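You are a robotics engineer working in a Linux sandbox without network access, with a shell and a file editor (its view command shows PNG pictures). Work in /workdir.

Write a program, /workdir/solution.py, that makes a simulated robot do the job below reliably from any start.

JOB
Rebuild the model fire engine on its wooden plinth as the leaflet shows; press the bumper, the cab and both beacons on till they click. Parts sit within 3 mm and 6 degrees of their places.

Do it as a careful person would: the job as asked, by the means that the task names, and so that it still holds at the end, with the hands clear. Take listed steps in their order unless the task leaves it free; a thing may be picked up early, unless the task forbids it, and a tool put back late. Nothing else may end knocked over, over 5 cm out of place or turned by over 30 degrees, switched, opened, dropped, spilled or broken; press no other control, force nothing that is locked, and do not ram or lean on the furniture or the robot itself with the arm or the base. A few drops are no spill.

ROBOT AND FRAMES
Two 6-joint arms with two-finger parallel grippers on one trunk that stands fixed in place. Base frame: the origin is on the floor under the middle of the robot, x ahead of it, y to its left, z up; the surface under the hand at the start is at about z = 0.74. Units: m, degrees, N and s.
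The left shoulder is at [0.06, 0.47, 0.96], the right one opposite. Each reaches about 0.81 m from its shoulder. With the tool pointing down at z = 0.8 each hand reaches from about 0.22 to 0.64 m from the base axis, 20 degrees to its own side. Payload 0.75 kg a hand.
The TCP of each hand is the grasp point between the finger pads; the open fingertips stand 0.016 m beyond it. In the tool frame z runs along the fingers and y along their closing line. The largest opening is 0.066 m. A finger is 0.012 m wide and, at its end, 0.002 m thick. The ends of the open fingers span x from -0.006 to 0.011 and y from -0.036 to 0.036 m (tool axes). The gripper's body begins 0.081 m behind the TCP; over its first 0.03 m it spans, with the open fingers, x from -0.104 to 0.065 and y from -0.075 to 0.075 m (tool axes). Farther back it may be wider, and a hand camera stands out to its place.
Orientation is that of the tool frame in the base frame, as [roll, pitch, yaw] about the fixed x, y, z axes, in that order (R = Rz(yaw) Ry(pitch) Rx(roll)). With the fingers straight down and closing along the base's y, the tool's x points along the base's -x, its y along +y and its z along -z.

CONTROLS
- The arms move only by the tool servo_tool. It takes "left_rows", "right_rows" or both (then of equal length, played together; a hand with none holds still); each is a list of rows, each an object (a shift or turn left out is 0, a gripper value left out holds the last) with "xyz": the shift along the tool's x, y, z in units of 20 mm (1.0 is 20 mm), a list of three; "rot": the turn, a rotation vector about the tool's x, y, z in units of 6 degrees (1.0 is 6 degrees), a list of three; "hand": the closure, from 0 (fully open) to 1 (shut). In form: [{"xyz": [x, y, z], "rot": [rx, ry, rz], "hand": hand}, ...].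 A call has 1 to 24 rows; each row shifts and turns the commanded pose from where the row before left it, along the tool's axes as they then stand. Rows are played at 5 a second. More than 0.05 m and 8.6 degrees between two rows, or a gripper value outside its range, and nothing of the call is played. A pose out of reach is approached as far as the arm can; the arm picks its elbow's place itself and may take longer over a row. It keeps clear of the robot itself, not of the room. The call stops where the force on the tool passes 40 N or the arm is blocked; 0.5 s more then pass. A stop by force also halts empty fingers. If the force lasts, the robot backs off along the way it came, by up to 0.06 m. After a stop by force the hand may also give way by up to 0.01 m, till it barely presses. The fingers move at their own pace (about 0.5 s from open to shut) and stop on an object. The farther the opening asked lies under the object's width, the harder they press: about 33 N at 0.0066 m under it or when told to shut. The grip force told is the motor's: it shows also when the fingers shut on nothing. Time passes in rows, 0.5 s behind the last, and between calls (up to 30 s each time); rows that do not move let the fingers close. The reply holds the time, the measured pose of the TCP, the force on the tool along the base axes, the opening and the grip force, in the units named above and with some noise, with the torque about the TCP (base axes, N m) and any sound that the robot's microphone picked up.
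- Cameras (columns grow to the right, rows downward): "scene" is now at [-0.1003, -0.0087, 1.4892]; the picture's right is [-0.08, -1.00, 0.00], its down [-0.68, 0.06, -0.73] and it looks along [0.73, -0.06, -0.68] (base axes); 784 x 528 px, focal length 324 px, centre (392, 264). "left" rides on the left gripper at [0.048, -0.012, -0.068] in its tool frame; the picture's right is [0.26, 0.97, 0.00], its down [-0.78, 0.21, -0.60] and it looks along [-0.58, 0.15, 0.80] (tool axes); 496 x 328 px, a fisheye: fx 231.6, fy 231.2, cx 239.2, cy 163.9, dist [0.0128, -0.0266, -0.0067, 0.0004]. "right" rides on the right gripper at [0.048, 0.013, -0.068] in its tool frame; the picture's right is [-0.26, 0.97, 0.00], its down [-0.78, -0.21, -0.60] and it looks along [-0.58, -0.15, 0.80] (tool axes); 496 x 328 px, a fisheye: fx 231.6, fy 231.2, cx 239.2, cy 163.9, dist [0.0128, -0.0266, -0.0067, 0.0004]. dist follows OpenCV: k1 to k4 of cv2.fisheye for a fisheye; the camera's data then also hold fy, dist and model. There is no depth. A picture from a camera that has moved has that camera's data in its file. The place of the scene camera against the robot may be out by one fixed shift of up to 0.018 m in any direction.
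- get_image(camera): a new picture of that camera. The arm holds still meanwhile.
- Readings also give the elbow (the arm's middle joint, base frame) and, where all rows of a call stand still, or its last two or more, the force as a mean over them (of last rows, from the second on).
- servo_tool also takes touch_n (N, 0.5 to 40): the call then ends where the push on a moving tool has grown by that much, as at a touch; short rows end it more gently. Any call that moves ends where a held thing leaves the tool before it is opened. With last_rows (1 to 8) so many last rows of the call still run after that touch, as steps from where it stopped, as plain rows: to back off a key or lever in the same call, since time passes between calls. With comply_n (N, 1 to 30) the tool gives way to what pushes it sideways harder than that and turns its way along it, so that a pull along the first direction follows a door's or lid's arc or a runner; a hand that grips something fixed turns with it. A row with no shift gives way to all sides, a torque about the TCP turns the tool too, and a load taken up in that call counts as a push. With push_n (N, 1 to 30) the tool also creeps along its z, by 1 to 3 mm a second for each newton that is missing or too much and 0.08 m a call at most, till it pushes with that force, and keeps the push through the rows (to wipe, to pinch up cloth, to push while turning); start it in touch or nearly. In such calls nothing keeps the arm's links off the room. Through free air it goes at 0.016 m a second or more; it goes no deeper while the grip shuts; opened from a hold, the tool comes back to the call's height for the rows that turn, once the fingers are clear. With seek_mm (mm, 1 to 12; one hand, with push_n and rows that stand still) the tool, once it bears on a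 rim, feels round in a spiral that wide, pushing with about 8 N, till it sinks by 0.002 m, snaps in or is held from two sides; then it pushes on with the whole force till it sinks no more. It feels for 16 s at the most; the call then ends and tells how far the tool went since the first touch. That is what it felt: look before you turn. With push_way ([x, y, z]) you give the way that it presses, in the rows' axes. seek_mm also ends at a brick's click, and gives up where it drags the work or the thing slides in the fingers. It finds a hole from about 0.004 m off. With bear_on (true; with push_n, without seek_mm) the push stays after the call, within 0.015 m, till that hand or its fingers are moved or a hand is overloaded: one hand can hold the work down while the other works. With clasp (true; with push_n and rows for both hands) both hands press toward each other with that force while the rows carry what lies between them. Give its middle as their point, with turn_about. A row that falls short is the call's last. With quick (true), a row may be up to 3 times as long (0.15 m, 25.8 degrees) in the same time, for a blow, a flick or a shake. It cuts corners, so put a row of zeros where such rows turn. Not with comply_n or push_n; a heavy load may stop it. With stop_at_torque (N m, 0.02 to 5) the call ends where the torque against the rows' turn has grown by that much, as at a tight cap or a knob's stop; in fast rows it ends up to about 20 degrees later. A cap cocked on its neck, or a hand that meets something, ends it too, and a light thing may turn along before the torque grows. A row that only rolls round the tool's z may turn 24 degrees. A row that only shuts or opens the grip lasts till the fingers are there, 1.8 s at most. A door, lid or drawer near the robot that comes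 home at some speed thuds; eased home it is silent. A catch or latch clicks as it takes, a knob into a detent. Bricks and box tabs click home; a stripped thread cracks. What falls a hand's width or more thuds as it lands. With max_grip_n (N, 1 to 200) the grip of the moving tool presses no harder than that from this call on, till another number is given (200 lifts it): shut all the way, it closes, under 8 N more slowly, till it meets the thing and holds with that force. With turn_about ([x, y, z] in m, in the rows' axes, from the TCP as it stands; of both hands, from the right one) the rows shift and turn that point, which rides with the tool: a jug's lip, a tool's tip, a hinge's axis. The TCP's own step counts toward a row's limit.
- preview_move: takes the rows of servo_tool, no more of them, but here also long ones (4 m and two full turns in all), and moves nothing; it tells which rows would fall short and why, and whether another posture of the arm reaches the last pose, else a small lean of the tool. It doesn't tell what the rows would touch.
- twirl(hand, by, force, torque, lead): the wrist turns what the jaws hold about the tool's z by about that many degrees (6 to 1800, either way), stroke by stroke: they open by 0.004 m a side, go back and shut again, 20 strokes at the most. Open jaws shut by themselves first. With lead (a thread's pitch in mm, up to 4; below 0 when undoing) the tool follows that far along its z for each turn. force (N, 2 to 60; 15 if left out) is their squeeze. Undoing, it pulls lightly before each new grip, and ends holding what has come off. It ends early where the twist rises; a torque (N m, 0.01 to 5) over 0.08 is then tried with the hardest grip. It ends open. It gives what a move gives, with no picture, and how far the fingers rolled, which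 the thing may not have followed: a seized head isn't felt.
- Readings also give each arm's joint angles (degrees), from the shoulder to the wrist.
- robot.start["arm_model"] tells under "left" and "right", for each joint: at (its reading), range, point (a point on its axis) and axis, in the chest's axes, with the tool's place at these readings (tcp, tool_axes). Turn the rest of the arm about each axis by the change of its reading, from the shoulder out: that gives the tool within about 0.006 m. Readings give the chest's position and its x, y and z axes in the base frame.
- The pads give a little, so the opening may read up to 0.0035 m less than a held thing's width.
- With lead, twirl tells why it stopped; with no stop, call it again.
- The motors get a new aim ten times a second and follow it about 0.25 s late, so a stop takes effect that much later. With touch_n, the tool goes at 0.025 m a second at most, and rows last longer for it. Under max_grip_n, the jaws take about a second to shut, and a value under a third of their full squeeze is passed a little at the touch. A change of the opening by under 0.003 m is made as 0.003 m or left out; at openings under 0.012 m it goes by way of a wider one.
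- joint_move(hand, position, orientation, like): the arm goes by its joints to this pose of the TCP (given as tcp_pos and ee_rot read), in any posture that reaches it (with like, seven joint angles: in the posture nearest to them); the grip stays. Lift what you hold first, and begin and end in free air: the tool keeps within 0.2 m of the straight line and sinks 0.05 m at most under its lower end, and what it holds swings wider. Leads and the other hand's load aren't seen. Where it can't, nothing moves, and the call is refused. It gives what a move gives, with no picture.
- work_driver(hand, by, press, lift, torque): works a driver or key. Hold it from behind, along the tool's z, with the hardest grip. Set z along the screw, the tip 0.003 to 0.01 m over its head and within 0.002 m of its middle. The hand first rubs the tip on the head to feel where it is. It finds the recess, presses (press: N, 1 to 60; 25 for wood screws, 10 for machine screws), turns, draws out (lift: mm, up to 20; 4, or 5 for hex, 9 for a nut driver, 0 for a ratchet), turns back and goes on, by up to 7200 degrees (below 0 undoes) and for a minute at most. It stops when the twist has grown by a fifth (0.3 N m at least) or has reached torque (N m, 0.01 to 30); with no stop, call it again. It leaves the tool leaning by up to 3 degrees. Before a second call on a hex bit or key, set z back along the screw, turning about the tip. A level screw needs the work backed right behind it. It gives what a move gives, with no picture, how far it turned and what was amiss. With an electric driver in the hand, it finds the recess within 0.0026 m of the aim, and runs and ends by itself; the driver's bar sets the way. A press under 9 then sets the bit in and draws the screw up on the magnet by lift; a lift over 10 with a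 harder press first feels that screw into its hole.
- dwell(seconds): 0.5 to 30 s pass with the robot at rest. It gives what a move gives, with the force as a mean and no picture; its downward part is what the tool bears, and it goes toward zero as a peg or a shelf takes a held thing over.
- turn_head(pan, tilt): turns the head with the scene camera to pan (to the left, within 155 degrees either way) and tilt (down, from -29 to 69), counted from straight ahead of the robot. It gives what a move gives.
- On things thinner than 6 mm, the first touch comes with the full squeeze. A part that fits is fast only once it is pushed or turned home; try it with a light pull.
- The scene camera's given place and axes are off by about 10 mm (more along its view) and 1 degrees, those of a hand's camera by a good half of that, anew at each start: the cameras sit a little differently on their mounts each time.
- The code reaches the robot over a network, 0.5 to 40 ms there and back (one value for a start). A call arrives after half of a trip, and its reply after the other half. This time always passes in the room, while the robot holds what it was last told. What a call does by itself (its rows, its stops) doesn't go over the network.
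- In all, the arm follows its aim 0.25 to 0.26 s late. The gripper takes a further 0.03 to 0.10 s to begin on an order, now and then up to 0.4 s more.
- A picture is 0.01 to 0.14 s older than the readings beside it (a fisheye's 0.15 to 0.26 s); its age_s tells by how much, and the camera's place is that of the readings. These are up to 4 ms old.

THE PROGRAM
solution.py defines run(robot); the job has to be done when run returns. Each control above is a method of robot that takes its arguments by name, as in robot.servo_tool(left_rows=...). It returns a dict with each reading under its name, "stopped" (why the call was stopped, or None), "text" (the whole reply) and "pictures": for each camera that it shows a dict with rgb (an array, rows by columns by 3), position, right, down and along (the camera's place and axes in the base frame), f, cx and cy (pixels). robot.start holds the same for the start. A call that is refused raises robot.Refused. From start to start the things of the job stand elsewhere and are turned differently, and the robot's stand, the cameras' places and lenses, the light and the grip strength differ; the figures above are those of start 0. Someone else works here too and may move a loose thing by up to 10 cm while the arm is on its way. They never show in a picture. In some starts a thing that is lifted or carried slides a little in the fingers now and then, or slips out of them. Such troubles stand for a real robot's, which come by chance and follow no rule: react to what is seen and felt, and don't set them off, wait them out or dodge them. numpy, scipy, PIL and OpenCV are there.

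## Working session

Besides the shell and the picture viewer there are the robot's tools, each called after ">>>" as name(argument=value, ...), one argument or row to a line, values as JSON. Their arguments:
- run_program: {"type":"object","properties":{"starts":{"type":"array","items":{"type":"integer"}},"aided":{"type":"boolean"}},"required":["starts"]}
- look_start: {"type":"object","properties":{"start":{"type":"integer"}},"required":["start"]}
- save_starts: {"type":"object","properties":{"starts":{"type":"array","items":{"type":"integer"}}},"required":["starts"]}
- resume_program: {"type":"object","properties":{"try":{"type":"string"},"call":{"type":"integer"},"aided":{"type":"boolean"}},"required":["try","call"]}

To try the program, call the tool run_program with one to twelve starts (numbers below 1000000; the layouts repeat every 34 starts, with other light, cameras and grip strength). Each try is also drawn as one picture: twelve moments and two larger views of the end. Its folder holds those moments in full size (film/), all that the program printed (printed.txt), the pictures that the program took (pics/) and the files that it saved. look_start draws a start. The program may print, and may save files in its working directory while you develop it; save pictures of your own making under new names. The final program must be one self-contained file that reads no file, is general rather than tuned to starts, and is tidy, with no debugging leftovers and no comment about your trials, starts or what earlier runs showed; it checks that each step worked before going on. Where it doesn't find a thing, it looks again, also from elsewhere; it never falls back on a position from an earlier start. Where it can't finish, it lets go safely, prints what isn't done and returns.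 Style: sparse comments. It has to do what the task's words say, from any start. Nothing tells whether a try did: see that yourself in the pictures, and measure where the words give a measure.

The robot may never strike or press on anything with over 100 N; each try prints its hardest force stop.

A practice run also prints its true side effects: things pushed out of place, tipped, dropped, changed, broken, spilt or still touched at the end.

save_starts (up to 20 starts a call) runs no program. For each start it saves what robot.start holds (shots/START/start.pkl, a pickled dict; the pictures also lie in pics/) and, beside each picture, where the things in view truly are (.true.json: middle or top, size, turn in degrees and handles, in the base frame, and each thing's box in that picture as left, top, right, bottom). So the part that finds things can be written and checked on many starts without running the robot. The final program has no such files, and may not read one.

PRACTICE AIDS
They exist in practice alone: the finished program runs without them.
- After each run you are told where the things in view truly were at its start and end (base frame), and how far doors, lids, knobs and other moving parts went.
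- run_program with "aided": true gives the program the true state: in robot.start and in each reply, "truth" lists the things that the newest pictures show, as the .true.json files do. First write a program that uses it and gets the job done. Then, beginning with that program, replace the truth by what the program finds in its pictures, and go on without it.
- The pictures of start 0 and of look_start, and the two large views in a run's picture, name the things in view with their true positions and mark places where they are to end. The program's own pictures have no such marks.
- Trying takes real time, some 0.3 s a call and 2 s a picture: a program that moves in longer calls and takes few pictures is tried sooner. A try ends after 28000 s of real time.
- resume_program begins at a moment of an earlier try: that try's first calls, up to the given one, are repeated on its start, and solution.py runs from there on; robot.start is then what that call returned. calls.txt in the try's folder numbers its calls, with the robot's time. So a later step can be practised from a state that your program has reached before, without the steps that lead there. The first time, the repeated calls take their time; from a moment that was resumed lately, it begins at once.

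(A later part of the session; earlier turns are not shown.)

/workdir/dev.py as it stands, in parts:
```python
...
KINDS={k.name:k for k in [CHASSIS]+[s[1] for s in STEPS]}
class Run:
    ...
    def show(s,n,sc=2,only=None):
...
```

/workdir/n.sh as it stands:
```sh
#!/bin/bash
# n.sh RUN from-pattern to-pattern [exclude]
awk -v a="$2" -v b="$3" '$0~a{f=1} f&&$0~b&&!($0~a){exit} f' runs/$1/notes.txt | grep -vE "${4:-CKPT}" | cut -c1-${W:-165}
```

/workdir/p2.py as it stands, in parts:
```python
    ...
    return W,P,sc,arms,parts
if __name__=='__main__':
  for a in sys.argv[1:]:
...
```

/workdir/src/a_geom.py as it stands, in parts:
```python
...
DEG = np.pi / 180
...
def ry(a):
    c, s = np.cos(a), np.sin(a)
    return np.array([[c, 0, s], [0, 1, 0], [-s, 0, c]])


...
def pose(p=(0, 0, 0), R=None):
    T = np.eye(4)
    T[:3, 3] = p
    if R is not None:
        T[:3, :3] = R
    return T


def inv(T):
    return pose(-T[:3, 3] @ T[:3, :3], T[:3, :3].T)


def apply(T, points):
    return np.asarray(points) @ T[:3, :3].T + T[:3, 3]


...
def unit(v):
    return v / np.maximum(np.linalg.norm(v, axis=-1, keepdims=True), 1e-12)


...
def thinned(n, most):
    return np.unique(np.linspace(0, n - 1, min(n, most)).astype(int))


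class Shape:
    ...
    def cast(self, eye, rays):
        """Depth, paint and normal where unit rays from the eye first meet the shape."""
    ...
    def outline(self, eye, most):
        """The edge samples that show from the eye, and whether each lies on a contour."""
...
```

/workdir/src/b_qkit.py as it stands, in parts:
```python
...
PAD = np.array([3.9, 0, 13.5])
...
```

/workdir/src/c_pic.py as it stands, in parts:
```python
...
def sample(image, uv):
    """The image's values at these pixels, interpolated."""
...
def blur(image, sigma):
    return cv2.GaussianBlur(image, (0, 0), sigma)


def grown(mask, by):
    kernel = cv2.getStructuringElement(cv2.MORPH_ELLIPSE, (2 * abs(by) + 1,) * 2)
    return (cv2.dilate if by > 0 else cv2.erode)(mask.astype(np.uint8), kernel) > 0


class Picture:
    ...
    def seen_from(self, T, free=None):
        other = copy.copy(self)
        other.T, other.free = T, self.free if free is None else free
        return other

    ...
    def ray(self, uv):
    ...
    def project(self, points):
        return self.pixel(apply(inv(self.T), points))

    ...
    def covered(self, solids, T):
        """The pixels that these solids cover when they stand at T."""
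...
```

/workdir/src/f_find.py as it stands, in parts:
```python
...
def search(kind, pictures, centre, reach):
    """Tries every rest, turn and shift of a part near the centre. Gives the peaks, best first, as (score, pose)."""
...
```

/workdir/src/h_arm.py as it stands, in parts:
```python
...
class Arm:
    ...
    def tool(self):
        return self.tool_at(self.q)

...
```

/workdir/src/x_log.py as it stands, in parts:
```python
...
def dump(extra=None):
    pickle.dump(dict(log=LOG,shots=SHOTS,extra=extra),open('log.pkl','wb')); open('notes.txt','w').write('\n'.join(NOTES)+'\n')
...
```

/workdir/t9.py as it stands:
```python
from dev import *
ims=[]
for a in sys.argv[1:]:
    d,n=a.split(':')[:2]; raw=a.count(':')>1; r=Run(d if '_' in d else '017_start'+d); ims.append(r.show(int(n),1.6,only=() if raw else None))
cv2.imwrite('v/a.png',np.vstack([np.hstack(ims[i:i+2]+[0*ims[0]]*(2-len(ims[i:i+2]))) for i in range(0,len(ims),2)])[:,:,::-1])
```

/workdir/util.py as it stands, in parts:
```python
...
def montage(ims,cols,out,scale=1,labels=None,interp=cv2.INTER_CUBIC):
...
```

```bash
cd /workdir && cat > t8.py <<'EOF'
from dev import *
ims=[]; H=int(os.environ.get('H',45)); sc=225/H
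for a in sys.argv[1:]:
    d,n=a.split(':')[:2]; r=Run(d if '_' in d else '017_start'+d); n=int(n)
    pic=r.pic(n,False); uv=pic.project(apply(pic.T@inv(pic.mount),(3.9,0,12)))
    im=r.show(n,sc,only=() if a.count(':')>1 else ('none',)) if a.count(':')<2 else r.show(n,sc,only=())
    x0,y0=int(uv[0]*sc-195),max(int(uv[1]*sc-225),0); ims.append(im[y0:y0+450,x0:x0+390])
montage(ims,4,'v/a.png',labels=sys.argv[1:])
EOF
H=60 python3 t8.py 25:52:r 25:53:r 25:53 25:59 25:127:r 25:128:r 25:128 25:138 10:151:r 10:152:r 10:152 10:160; W=130 ./n.sh 017_start25 "PLAN bell" "PLAN interior" "CKPT|settle|watch c|likeness" | awk '/down/{l=$0; next} {if(l){print l; l=""} print}' | head -40
```

```text
[342] PLAN bell left cost 12.6 width 11.0 opening 32.0 [ 39.23 315.79   8.35] -> [-120.  140.    0.] False [ 0. -0. -1.]
[345]    locate 50 -0.07 -0.02 0.00 -0.00 -0.00 -0.01 share 0.76 TRUTH [ 0.7 -0.9 -0.1] yaw 10 tilt 0/0
[351]    locate 51 -0.04 -0.01 0.00 -0.00 -0.00 0.01 share 0.76 TRUTH [ 0.7 -0.9 -0.1] yaw 9 tilt 0/0
[359]    gripped 11.6 24.1
[361]    held 52 -0.28 -0.11 -0.01 -0.02 0.03 -0.00 0.45
[362]    astray -0.07 -0.12 -0.06 0.07 -0.01 0.19 [-0.07 -0.11 -0.06]
[365]    in hand 53 -0.02 -0.00 -0.00 -0.01 0.02 0.00 share 0.42 width 11.6 TRUTH [0.9 0.3 2.3] yaw 15 tilt 2/0
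[380]    locate 54 0.77 -0.59 0.00 0.00 0.00 -0.00 share 0.72 TRUTH [ 0.8  0.2 -0.1] yaw 15 tilt 0/0
[380] PLAN bell right cost 8.5 width 11.0 opening 32.0 [-118.69  139.7     8.35] -> [102.65 163.3   41.97] True [-0.16  0.59 -0.79
[386]    locate 55 0.07 -0.04 0.00 0.00 -0.00 -0.03 share 0.71 TRUTH [ 0.7  0.3 -0.1] yaw 30 tilt 0/0
[391]    locate 56 0.06 -0.03 -0.00 0.00 -0.00 -0.01 share 0.73 TRUTH [ 0.6  0.3 -0.1] yaw 30 tilt 0/0
[402]    gripped 11.2 22.5
[404]    held 57 0.10 -0.08 0.07 -0.01 -0.01 -0.01 0.37
[405]    astray 0.33 -0.18 0.19 0.41 -0.00 0.59 [ 0.33 -0.08  0.19]
[410]    in hand 58 0.01 -0.01 0.00 -0.01 -0.01 -0.01 share 0.40 width 11.2 TRUTH [ 1.1  0.5 -0.6] yaw 23 tilt 2/0
[423]    in hand 59 0.01 -0.01 0.00 -0.01 -0.01 -0.01 share 0.35 width 11.2 TRUTH [ 1.2 -0.2 -0.1] yaw 23 tilt 2/0
[438]    down 0.9 [2.66 0.7  7.13] [ 0.41 -0.54 -0.29] [1.0, 2.1, 5.5]
[443]    look right 60 True 0.47 -0.66 -2.44 -0.11 0.39 -0.16
[443]    in hand 60 0.00 -0.01 -0.00 -0.01 -0.01 -0.01 share 0.37 width 11.2 TRUTH [ 1.3 -0.1 -0.3] yaw 23 tilt 2/0
[458]    down 0.9 [2.08 2.86 7.22] [ 0.74 -0.49  0.26] [6.9, 10.7, 8.1]
[463]    in hand 61 0.01 -0.02 -0.00 -0.02 -0.00 -0.01 share 0.35 width 11.2 TRUTH [ 0.9  0.3 -0.4] yaw 23 tilt 2/0
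[478]    down 0.9 [ 2.84 -0.58  6.98] [-0.09 -0.48 -0.01] [-9.0, -15.7, 9.0]
[487]    in hand 62 0.00 -0.01 0.00 -0.01 0.02 -0.01 share 0.37 width 11.2 TRUTH [ 1.  -0.2 -0.9] yaw 23 tilt 9/0
[503]    down -0.6 [1.9  2.19 6.66] [ 0.64 -0.6   0.22] [2.9, 7.5, 8.9]
[509]    in hand 63 -0.00 -0.01 -0.00 -0.02 0.02 -0.01 share 0.36 width 11.2 TRUTH [ 1.3  0.2 -1. ] yaw 24 tilt 10/0
[522]    down 3.9 [ 1.44  2.95 10.46] [ 0.72 -0.37 -0.08] [0.0, 1.0, 7.9]
[529]    in hand 64 0.00 -0.01 0.00 -0.02 0.01 -0.01 share 0.33 width 11.2 TRUTH [ 0.9 -0.2 -0.7] yaw 23 tilt 10/0
[540]    down -2.1 [-1.08 -0.67  0.77] [-0.08 -0.2   0.14] [-10.2, -16.6, 5.0]
[553]    SITS bell 0.06 0.03 0.15 -0.04 0.09 0.00 [0.64, 0.53, 0.34, 0.22]
[553]    RESULT bell 65 True TRUTH [ 0.  -0.5  1. ] yaw 23 tilt 0/0
```

View /workdir/v/a.png

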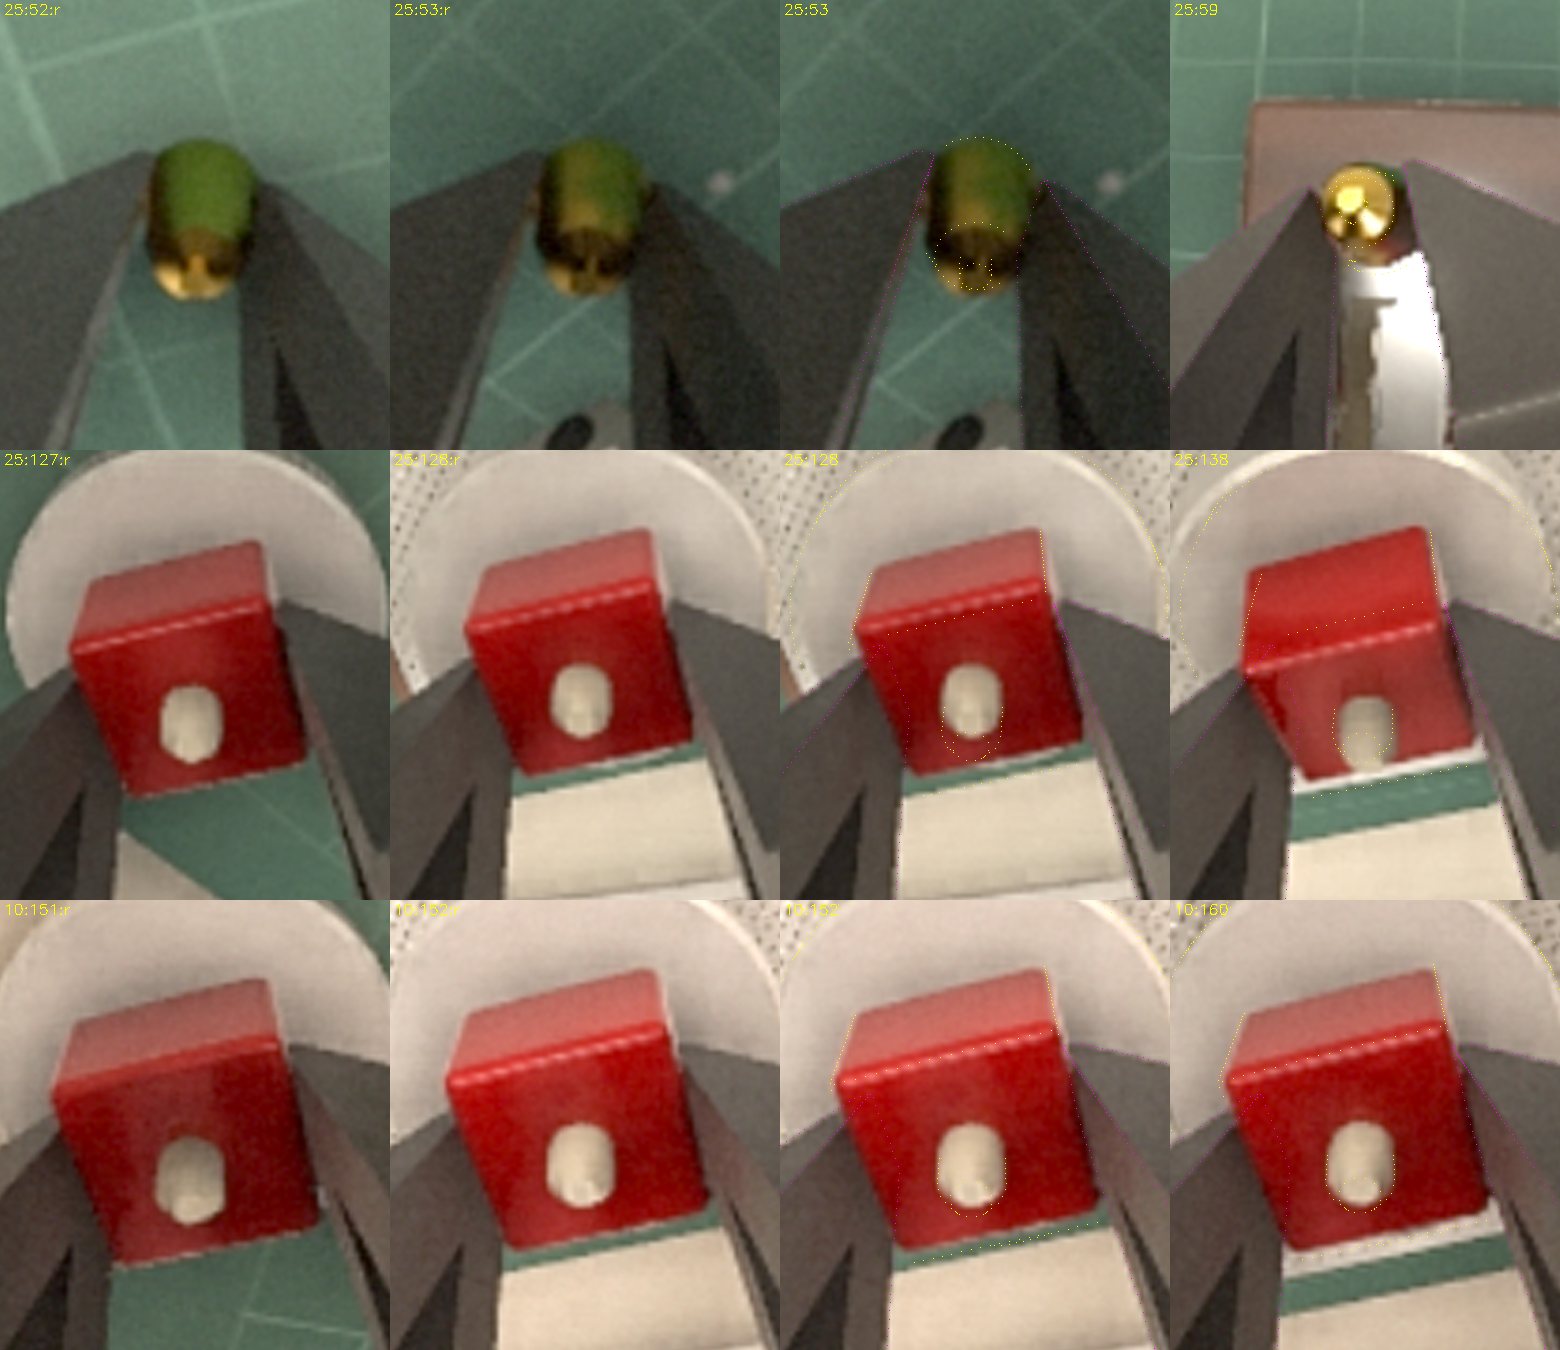

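```bash
cd /workdir && cat > v1.py <<'EOF'
# collect (reference, later) pairs of held parts -> v/pairs.pkl
from dev import *
import re
out=[]
for d in sys.argv[1:]:
    r=Run(d); tr={}
    for l in open(r.d+'/notes.txt'):
        m=re.search(r'(locate|in hand) (\d+) .*TRUTH \[(.*)\] yaw (\S+) tilt (\S+)/(\S+)',l)
        if m: tr[int(m[2])]=np.r_[np.array(m[3].split(),float),float(m[5])-float(m[6])]
    ns=sorted(r.shots)
    for n in ns:
        x=r.shots[n]
        if x['load'] and not r.shots[n-1]['load']:
            later=list(itertools.takewhile(lambda k:k in r.shots and r.shots[k]['load'],range(n,n+20)))
            later=later[:3]+later[3:][-1:]
            out.append(dict(run=d,kind=x['load'][0],ref=n-1,place=x['load'][1],later=[(k,tr.get(k),r.shots[k]['load'][1]) for k in later],t0=tr.get(n-2)))
pickle.dump(out,open('v/pairs.pkl','wb')); print(len(out),sum(len(o['later']) for o in out))
EOF
python3 v1.py 017_start{18,10,25,6}
cat > v2.py <<'EOF'
from dev import *
def features(pic,sig=0.8,eps=0.03):
    g=np.log(blur(pic.rgb,sig)+20)
    gx,gy=(cv2.Sobel(g,cv2.CV_32F,*d,scale=1/8) for d in ((1,0),(0,1)))
    xx,yy,xy=(gx*gx).sum(2),(gy*gy).sum(2),(gx*gy).sum(2); n=xx+yy+eps**2
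    return np.dstack([(xx-yy)/n,2*xy/n]),np.dstack([gx.sum(2),gy.sum(2)])/np.sqrt(3*n)[...,None]
def memory(pic,shape,place,most=700,**k):
    Q,F=features(pic,**k); cover=pic.covered(shape.solids,place); inner=grown(cover,-2)
    m=grown(cover,1)&pic.free&(np.linalg.norm(Q,axis=2)>.25)
    uv=pic.pixels[m]; i=thinned(len(uv),most); uv=uv[i]; iv=(uv[:,1].astype(int),uv[:,0].astype(int))
    C=inv(place)@pic.T; rays=pic.ray(uv)@C[:3,:3].T; depth=shape.cast(C[:3,3],rays)[0]; hit=np.isfinite(depth)
    e=shape.outline(C[:3,3],400)[0][:,:3]-C[:3,3]; near=(rays@unit(e).T).argmax(1); depth=np.where(hit,depth,np.linalg.norm(e[near],axis=1))
    return C[:3,3]+rays*depth[:,None],np.c_[Q[iv],F[iv]*inner[iv][:,None]]
def scores(pic,mem,places,**k):
    P,f=mem; img=np.dstack(features(pic,**k)).astype(np.float32)*pic.free[...,None]
    uv=pic.project(P@np.swapaxes(places[:,:3,:3],1,2)+places[:,None,:3,3])
    return (sample(img,uv)*f).sum((1,2))/(f**2).sum()
if __name__=='__main__':
    pairs=pickle.load(open('v/pairs.pkl','rb')); runs={}; k=eval(sys.argv[1]) if len(sys.argv)>1 else {}
    S=np.arange(-9,9.1,.5); rows=[]
    for o in pairs:
        r=runs.setdefault(o['run'],None) or Run(o['run']); runs[o['run']]=r
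        shape=KINDS[o['kind']].shape; ref=r.pic(o['ref']); ref=ref.seen_from(ref.mount); mem=memory(ref,shape,o['place'],**k)
        for n,t,_ in o['later'][:2]:
            pic=r.pic(n); tool=pic.T@inv(pic.mount); down=unit(-tool[2,:3]*[1,0,1]); pic=pic.seen_from(pic.mount)
            sc=scores(pic,mem,np.array([pose(down*s)@o['place'] for s in S]),**k)
            i=sc.argmax(); los=np.degrees(np.arccos(down@unit((apply(o['place'],shape.middle)-pic.T[:3,3])*[1,0,1])))
            dz=None if t is None or o['t0'] is None else (o['t0']-t)[2].round(1)
            print('%-8s %-11s %3d los %2.0f n %3d  best %4.1f %.2f null %.2f  at-3 %.2f at-6 %.2f at+3 %.2f truth %s'%(o['run'][9:],o['kind'],n,los,len(mem[0]),S[i],sc[i],sc[18],sc[12],sc[6],sc[24],dz))
EOF
python3 v2.py > v/o.txt; awk '{k=$1 $2 $3; } 1' v/o.txt | awk 'NR%2==1' | cut -c1-110 | head -90
```

```text
81 180
18       bumper       35 los 34 n 700  best  0.0 0.84 null 0.84  at-3 0.60 at-6 0.34 at+3 0.55 truth -0.1
18       panel        41 los  5 n 700  best  0.0 0.25 null 0.25  at-3 0.24 at-6 0.24 at+3 0.22 truth 0.2
18       siren        47 los 34 n 700  best  0.0 0.47 null 0.47  at-3 0.12 at-6 0.02 at+3 0.08 truth 0.5
18       bell         53 los 42 n 700  best  0.0 0.73 null 0.73  at-3 0.29 at-6 -0.00 at+3 0.44 truth -1.6
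18       interior     59 los 15 n 700  best  0.0 0.67 null 0.67  at-3 0.50 at-6 0.33 at+3 0.52 truth 0.5
18       cab          65 los 35 n 700  best  0.0 0.62 null 0.62  at-3 0.39 at-6 0.24 at+3 0.38 truth 0.7
18       beacon       74 los 42 n 700  best  0.0 0.70 null 0.70  at-3 0.27 at-6 0.07 at+3 0.28 truth 115.3
18       beacon       81 los  5 n 652  best  0.0 0.49 null 0.49  at-3 0.48 at-6 0.44 at+3 0.44 truth -0.4
18       cover        87 los 26 n 700  best  0.0 0.76 null 0.76  at-3 0.02 at-6 0.07 at+3 0.06 truth -0.5
18       cover        93 los  3 n 700  best  0.0 0.80 null 0.80  at-3 0.44 at-6 0.20 at+3 0.38 truth 0.5
18       cradle       99 los  4 n 700  best  0.0 0.67 null 0.67  at-3 0.62 at-6 0.55 at+3 0.65 truth -0.2
18       ladder      105 los 12 n 700  best  0.0 0.63 null 0.63  at-3 0.50 at-6 0.34 at+3 0.48 truth -0.4
18       locker      111 los 33 n 700  best  0.0 0.56 null 0.56  at-3 0.08 at-6 0.12 at+3 0.09 truth 0.5
18       turret      117 los 27 n 700  best  0.0 0.68 null 0.68  at-3 0.49 at-6 0.34 at+3 0.56 truth 0.2
18       main boom   123 los 42 n 700  best  0.0 0.56 null 0.56  at-3 0.36 at-6 0.14 at+3 0.35 truth -0.3
18       main boom   140 los 20 n 700  best  0.0 0.68 null 0.68  at-3 0.42 at-6 0.26 at+3 0.48 truth -0.2
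18       basket boom 146 los 31 n 700  best  0.0 0.61 null 0.61  at-3 0.42 at-6 0.21 at+3 0.36 truth 0.6
18       basket      152 los 26 n 700  best  0.0 0.66 null 0.66  at-3 0.40 at-6 0.19 at+3 0.44 truth -0.7
10       bumper       44 los 37 n 700  best  0.0 0.78 null 0.78  at-3 0.46 at-6 0.24 at+3 0.49 truth -0.5
10       panel        54 los 44 n 700  best  0.0 0.83 null 0.83  at-3 0.18 at-6 0.01 at+3 0.24 truth -0.7
10       siren        60 los  3 n 700  best  0.0 0.74 null 0.74  at-3 0.53 at-6 0.32 at+3 0.56 truth 0.0
10       siren        66 los 37 n 700  best  2.5 0.64 null 0.15  at-3 0.04 at-6 0.16 at+3 0.55 truth 2.0
10       bell         73 los 46 n 700  best  0.0 0.39 null 0.39  at-3 0.23 at-6 0.03 at+3 0.20 truth 0.2
10       interior     79 los 15 n 700  best  0.0 0.53 null 0.53  at-3 0.41 at-6 0.33 at+3 0.43 truth 0.2
10       cab          85 los 10 n 700  best  2.0 0.22 null 0.22  at-3 0.16 at-6 0.12 at+3 0.20 truth -0.6
10       beacon       91 los 45 n 601  best -0.5 0.49 null 0.48  at-3 0.32 at-6 0.06 at+3 0.19 truth -0.7
10       beacon       97 los  4 n 575  best  0.0 0.46 null 0.46  at-3 0.44 at-6 0.39 at+3 0.40 truth 10.7
10       cover       107 los 40 n 700  best  2.0 0.18 null 0.12  at-3 0.02 at-6 0.02 at+3 0.16 truth 1.8
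10       cradle      113 los 18 n 700  best  0.0 0.63 null 0.63  at-3 0.40 at-6 0.18 at+3 0.47 truth 0.0
10       ladder      119 los 33 n 700  best  0.0 0.73 null 0.73  at-3 0.38 at-6 0.21 at+3 0.47 truth 0.4
10       locker      125 los 26 n 700  best  7.5 0.43 null -0.01  at-3 0.01 at-6 0.03 at+3 0.00 truth 7.0
10       locker      146 los 26 n 700  best  0.0 0.62 null 0.62  at-3 0.12 at-6 0.03 at+3 0.08 truth 0.9
10       turret      152 los 27 n 700  best  3.0 0.63 null 0.51  at-3 0.37 at-6 0.25 at+3 0.63 truth 2.6
10       main boom   169 los 27 n 700  best  0.0 0.79 null 0.79  at-3 0.55 at-6 0.32 at+3 0.61 truth -0.6
10       basket boom 175 los 14 n 700  best  0.0 0.76 null 0.76  at-3 0.59 at-6 0.38 at+3 0.57 truth -0.1
10       basket boom 181 los 14 n 700  best  0.0 0.77 null 0.77  at-3 0.54 at-6 0.32 at+3 0.61 truth 0.0
10       basket boom 208 los 14 n 700  best  0.0 0.70 null 0.70  at-3 0.57 at-6 0.36 at+3 0.56 truth 0.6
10       basket boom 214 los 14 n 700  best  0.0 0.83 null 0.83  at-3 0.65 at-6 0.40 at+3 0.62 truth 0.4
10       basket boom 235 los 14 n 700  best  0.0 0.70 null 0.70  at-3 0.56 at-6 0.33 at+3 0.59 truth -0.1
10       basket boom 241 los 14 n 700  best  0.0 0.84 null 0.84  at-3 0.66 at-6 0.44 at+3 0.59 truth -0.4
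10       basket boom 262 los 14 n 700  best  0.0 0.73 null 0.73  at-3 0.57 at-6 0.37 at+3 0.60 truth 0.7
10       basket boom 268 los 12 n 700  best  0.0 0.82 null 0.82  at-3 0.63 at-6 0.43 at+3 0.61 truth -0.2
25       bumper       30 los 59 n 700  best  0.0 0.67 null 0.67  at-3 0.27 at-6 0.17 at+3 0.23 truth -0.8
25       panel        36 los 44 n 700  best  2.5 0.50 null 0.11  at-3 0.01 at-6 0.03 at+3 0.49 truth 0.7
25       panel        42 los  0 n 700  best  0.0 0.24 null 0.24  at-3 0.22 at-6 0.21 at+3 0.22 truth -1.8
25       siren        48 los  8 n 700  best  0.0 0.29 null 0.29  at-3 0.26 at-6 0.17 at+3 0.20 truth 0.3
25       bell         58 los  8 n 459  best  0.0 0.42 null 0.42  at-3 0.25 at-6 0.04 at+3 0.36 truth 0.5
25       interior     69 los 29 n 700  best  0.0 0.68 null 0.68  at-3 0.43 at-6 0.27 at+3 0.47 truth 0.5
25       interior     75 los  4 n 700  best  0.0 0.83 null 0.83  at-3 0.69 at-6 0.53 at+3 0.69 truth 0.3
25       cab          86 los  5 n 700  best  0.0 0.38 null 0.38  at-3 0.33 at-6 0.21 at+3 0.28 truth 0.7
25       beacon       92 los  1 n 563  best -6.5 0.48 null 0.46  at-3 0.46 at-6 0.48 at+3 0.40 truth -0.2
25       beacon       98 los  1 n 384  best  0.0 0.89 null 0.89  at-3 0.80 at-6 0.57 at+3 0.67 truth 118.7
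25       cover       104 los  7 n 700  best  0.0 0.77 null 0.77  at-3 0.17 at-6 0.04 at+3 0.20 truth 0.3
25       cradle      110 los 42 n 700  best  0.0 0.37 null 0.37  at-3 0.17 at-6 0.04 at+3 0.22 truth -0.6
25       ladder      116 los 36 n 700  best  0.0 0.69 null 0.69  at-3 0.39 at-6 0.16 at+3 0.34 truth 0.6
25       locker      122 los 30 n 700  best  0.0 0.59 null 0.59  at-3 0.01 at-6 0.05 at+3 0.03 truth 0.0
25       turret      128 los 29 n 700  best  4.5 0.68 null 0.45  at-3 0.29 at-6 0.20 at+3 0.61 truth 4.1
25       main boom   143 los 30 n 700  best  0.0 0.73 null 0.73  at-3 0.53 at-6 0.40 at+3 0.54 truth 0.0
25       basket boom 151 los 18 n 700  best  0.0 0.69 null 0.69  at-3 0.52 at-6 0.28 at+3 0.57 truth 0.8
25       basket      157 los 29 n 700  best  0.0 0.73 null 0.73  at-3 0.39 at-6 0.17 at+3 0.46 truth -0.5
6        bumper       31 los 38 n 700  best  0.0 0.72 null 0.72  at-3 0.38 at-6 0.20 at+3 0.38 truth -0.4
6        panel        37 los  7 n 700  best  0.0 0.16 null 0.16  at-3 0.13 at-6 0.04 at+3 0.11 truth -1.4
6        siren        43 los 37 n 700  best -0.5 0.47 null 0.43  at-3 0.06 at-6 0.02 at+3 0.08 truth 0.8
6        bell         49 los 46 n 700  best  0.0 0.42 null 0.42  at-3 0.14 at-6 -0.03 at+3 0.25 truth -0.1
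6        interior     55 los 18 n 700  best  0.0 0.65 null 0.65  at-3 0.45 at-6 0.27 at+3 0.38 truth 0.6
6        cab          61 los 37 n 700  best -0.5 0.34 null 0.33  at-3 0.20 at-6 0.14 at+3 0.23 truth 1.0
6        beacon       67 los 45 n 700  best  0.0 0.59 null 0.59  at-3 0.22 at-6 0.09 at+3 0.17 truth 116.2
6        beacon       74 los 46 n 700  best -0.5 0.52 null 0.50  at-3 0.32 at-6 0.00 at+3 0.27 truth -0.4
6        cover        80 los 28 n 700  best  0.0 0.58 null 0.58  at-3 -0.02 at-6 0.03 at+3 0.07 truth 0.2
6        cover        86 los 10 n 700  best  0.0 0.95 null 0.95  at-3 0.14 at-6 0.03 at+3 0.17 truth -0.4
6        cradle       92 los  3 n 700  best  0.0 0.70 null 0.70  at-3 0.58 at-6 0.46 at+3 0.63 truth 0.6
6        ladder       98 los  4 n 700  best  0.0 0.61 null 0.61  at-3 0.50 at-6 0.36 at+3 0.42 truth -0.7
6        locker      105 los 40 n 700  best  0.0 0.46 null 0.46  at-3 0.03 at-6 0.08 at+3 -0.01 truth 0.7
6        turret      111 los 27 n 700  best  0.0 0.59 null 0.59  at-3 0.41 at-6 0.29 at+3 0.45 truth 0.1
6        main boom   117 los 12 n 700  best  0.0 0.58 null 0.58  at-3 0.48 at-6 0.38 at+3 0.48 truth -0.2
6        basket boom 123 los 23 n 700  best  0.0 0.60 null 0.60  at-3 0.51 at-6 0.45 at+3 0.48 truth 0.7
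6        basket      129 los 26 n 700  best  0.0 0.58 null 0.58  at-3 0.28 at-6 0.07 at+3 0.36 truth 0.4
```

```bash
cd /workdir && cat > v3.py <<'EOF'
from v2 import *
pairs=pickle.load(open('v/pairs.pkl','rb')); runs={}
def moves(place,shape,c,steps):
    g=np.array(list(itertools.product(*steps)))+c
    return g,np.array([pose(PAD+[x,0,z],ry(a))@pose(-PAD)@place for x,z,a in g])
for o in pairs:
    r=runs.setdefault(o['run'],None) or Run(o['run']); runs[o['run']]=r
    shape=KINDS[o['kind']].shape; ref=r.pic(o['ref']); ref=ref.seen_from(ref.mount); mem=memory(ref,shape,o['place'],400)
    for n,t,_ in o['later'][:1]+o['later'][2:][-1:]:
        pic=r.pic(n); tool=pic.T@inv(pic.mount); down=unit(-tool[2,:3]*[1,0,1]); pic=pic.seen_from(pic.mount); u=min(1/shape.radius,4*DEG)
        g,Ps=moves(o['place'],shape,0,(np.arange(-6,6.1,1),np.arange(-4,10.1,1),np.arange(-4,4.1)*u)); sc=scores(pic,mem,Ps); null=sc[np.abs(g).sum(1).argmin()]
        c=g[sc.argmax()]
        g,Ps=moves(o['place'],shape,c,(np.arange(-1,1.1,.25),np.arange(-1.5,1.6,.25),np.arange(-2,2.1)*u/2)); sc=scores(pic,mem,Ps); c=g[sc.argmax()]
        dz=None if t is None or o['t0'] is None else (t-o['t0']).round(1)
        if sc.max()>null+.03: print('%-8s %-11s %3d down %s best %s %.2f null %.2f truth %s'%(o['run'][9:],o['kind'],n,down[::2],c/[1,1,DEG],sc.max(),null,dz))
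EOF
time python3 v3.py
```

```text
18       cradle       98 down [-0.39  0.92] best [-1.5   2.75 -1.13] 0.67 null 0.64 truth [-0.8 -1.   0.5  0. ]
18       main boom   128 down [0.25 0.97] best [ 0.25 -1.    0.88] 0.52 null 0.49 truth [-0.8  0.1  0.   0. ]
10       siren        65 down [0.14 0.99] best [ 0.   2.5 -2. ] 0.63 null 0.25 truth [ 0.   1.  -1.7  0. ]
10       siren        67 down [0.14 0.99] best [0.25 2.   0.  ] 0.60 null 0.23 truth [-0.2  0.7 -1.7  2. ]
10       cab          84 down [-0.38  0.93] best [ 3.5   0.   -5.14] 0.28 null 0.21 truth [-0.6 -1.6  0.3  5. ]
10       cover       107 down [0.25 0.97] best [0.75 1.75 0.  ] 0.23 null 0.08 truth [-0.8  0.1 -1.8  0. ]
10       locker      125 down [-0.  1.] best [-3.75  7.75  0.  ] 0.44 null 0.02 truth [ 0.3 -1.  -7.   1. ]
10       locker      141 down [-0.  1.] best [ 1.    2.25 -0.62] 0.45 null 0.03 truth [ 0.2 -1.1 -1.9  1. ]
10       turret      152 down [0.01 1.  ] best [-0.25  3.   -1.96] 0.63 null 0.50 truth [ 0.1 -1.3 -2.6  1. ]
10       turret      164 down [0. 1.] best [ 0.25  2.75 -1.96] 0.63 null 0.49 truth [ 0.4 -0.8 -2.1  1. ]
10       basket boom 230 down [-0.  1.] best [-1.25 -1.   -0.5 ] 0.72 null 0.69 truth [ 1.1 -0.9 -0.3  3. ]
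10       basket boom 257 down [-0.01  1.  ] best [-1.    2.5  -1.74] 0.68 null 0.64 truth [ 1.1  0.  -3.3  1. ]
25       panel        36 down [0.26 0.96] best [1.25 1.5  0.  ] 0.53 null 0.15 truth [ 1.2 -0.6 -0.7  0. ]
25       siren        47 down [-0.38  0.93] best [-5.75  2.25 -6.  ] 0.37 null 0.25 truth [0.1 0.1 0.  0. ]
25       bell         64 down [-0.61  0.79] best [ -0.75   2.25 -12.  ] 0.36 null 0.16 truth [ 0.3 -0.5 -0.6 10. ]
25       beacon       92 down [-0.5   0.87] best [ 2.75 -5.    0.  ] 0.49 null 0.45 truth [-1.4  1.4  0.2  3. ]
25       turret      128 down [-0.  1.] best [ 0.25  3.5  -0.98] 0.69 null 0.45 truth [ 0.4 -1.9 -4.1  1. ]
25       turret      138 down [-0.  1.] best [1.   1.   9.82] 0.54 null 0.45 truth [-1.1 -1.5 -0.7 17. ]
25       main boom   146 down [-0.  1.] best [ 0.5  -0.75  2.34] 0.66 null 0.57 truth [-0.8 -0.4  0.4  2. ]
real	0m20.174s
user	0m19.442s
sys	0m1.143s
```

```bash
cd /workdir && python3 t9.py 10:83 10:84 10:106 10:107; W=130 ./n.sh 017_start10 "PLAN cab" "RESULT cab" "CKPT|settle|watch c|likeness" | head -24
```

```text
[561] PLAN cab left cost 1.9 width 57.4 opening 66.0 [  7.09 416.73  30.2 ] -> [ 72.52 113.24  35.97] True [-0.36  0.12 -0.92]
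[564]    locate 81 -0.03 0.10 0.00 0.00 -0.01 0.00 share 0.64 TRUTH [ 0.  -0.8 -0. ] yaw 0 tilt 0/0
[571]    locate 82 -0.14 0.12 0.01 0.00 -0.01 0.13 share 0.67 TRUTH [ 0.2 -0.9 -0. ] yaw 0 tilt 0/0
[581]    gripped 57.2 22.4
[583]    held 83 0.03 0.05 -0.04 0.21 -0.01 -0.11 0.71
[584]    astray 0.80 0.09 0.63 -0.12 0.17 0.37 [0.7  0.14 0.57]
[587]    in hand 84 0.01 -0.01 -0.00 -0.00 -0.00 -0.09 share 0.15 width 57.2 TRUTH [-0.4 -2.5  0.3] yaw -0 tilt 5/0
[607]    in hand 85 0.01 0.01 0.00 0.10 -0.03 -0.04 share 0.13 width 57.2 TRUTH [ 0.3 -2.5  0.6] yaw -0 tilt 4/0
[610]    down 7.8 [ 1.12 -0.95  8.75] [-0.15 -0.2   0.06] [1.0, -1.8, 2.9]
[611]    down 6.3 [ 0.02 -0.35  6.53] [-0.05 -0.1   0.02] [2.8, -3.5, 2.8]
[612]    down 4.8 [-0.2  -0.53  4.72] [-0.05 -0.01 -0.22] [-8.3, 6.8, 0.9]
[613]    down 3.3 [ 0.18 -0.43  4.42] [-0.04 -0.1  -0.28] [-9.9, 8.2, 3.0]
[614]    down 1.8 [ 0.46 -0.81  2.34] [-0.14 -0.2  -0.15] [5.3, -3.7, 6.2]
[615]    down 0.3 [ 0.55 -0.9   2.24] [-0.24 -0.2  -0.25] [-0.5, -0.3, 6.1]
[616]    down -1.2 [ 0.47 -0.8   2.04] [-0.24 -0.11 -0.19] [-10.6, 8.8, 5.0]
[617]    down -2.7 [ 0.68 -0.87  1.66] [-0.44 -0.12 -0.1 ] [5.1, -2.5, 10.3]
[631]    SITS cab -0.07 -0.17 1.48 0.12 -0.23 0.31 [0.68, 0.7, 0.33, 0.26]
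```

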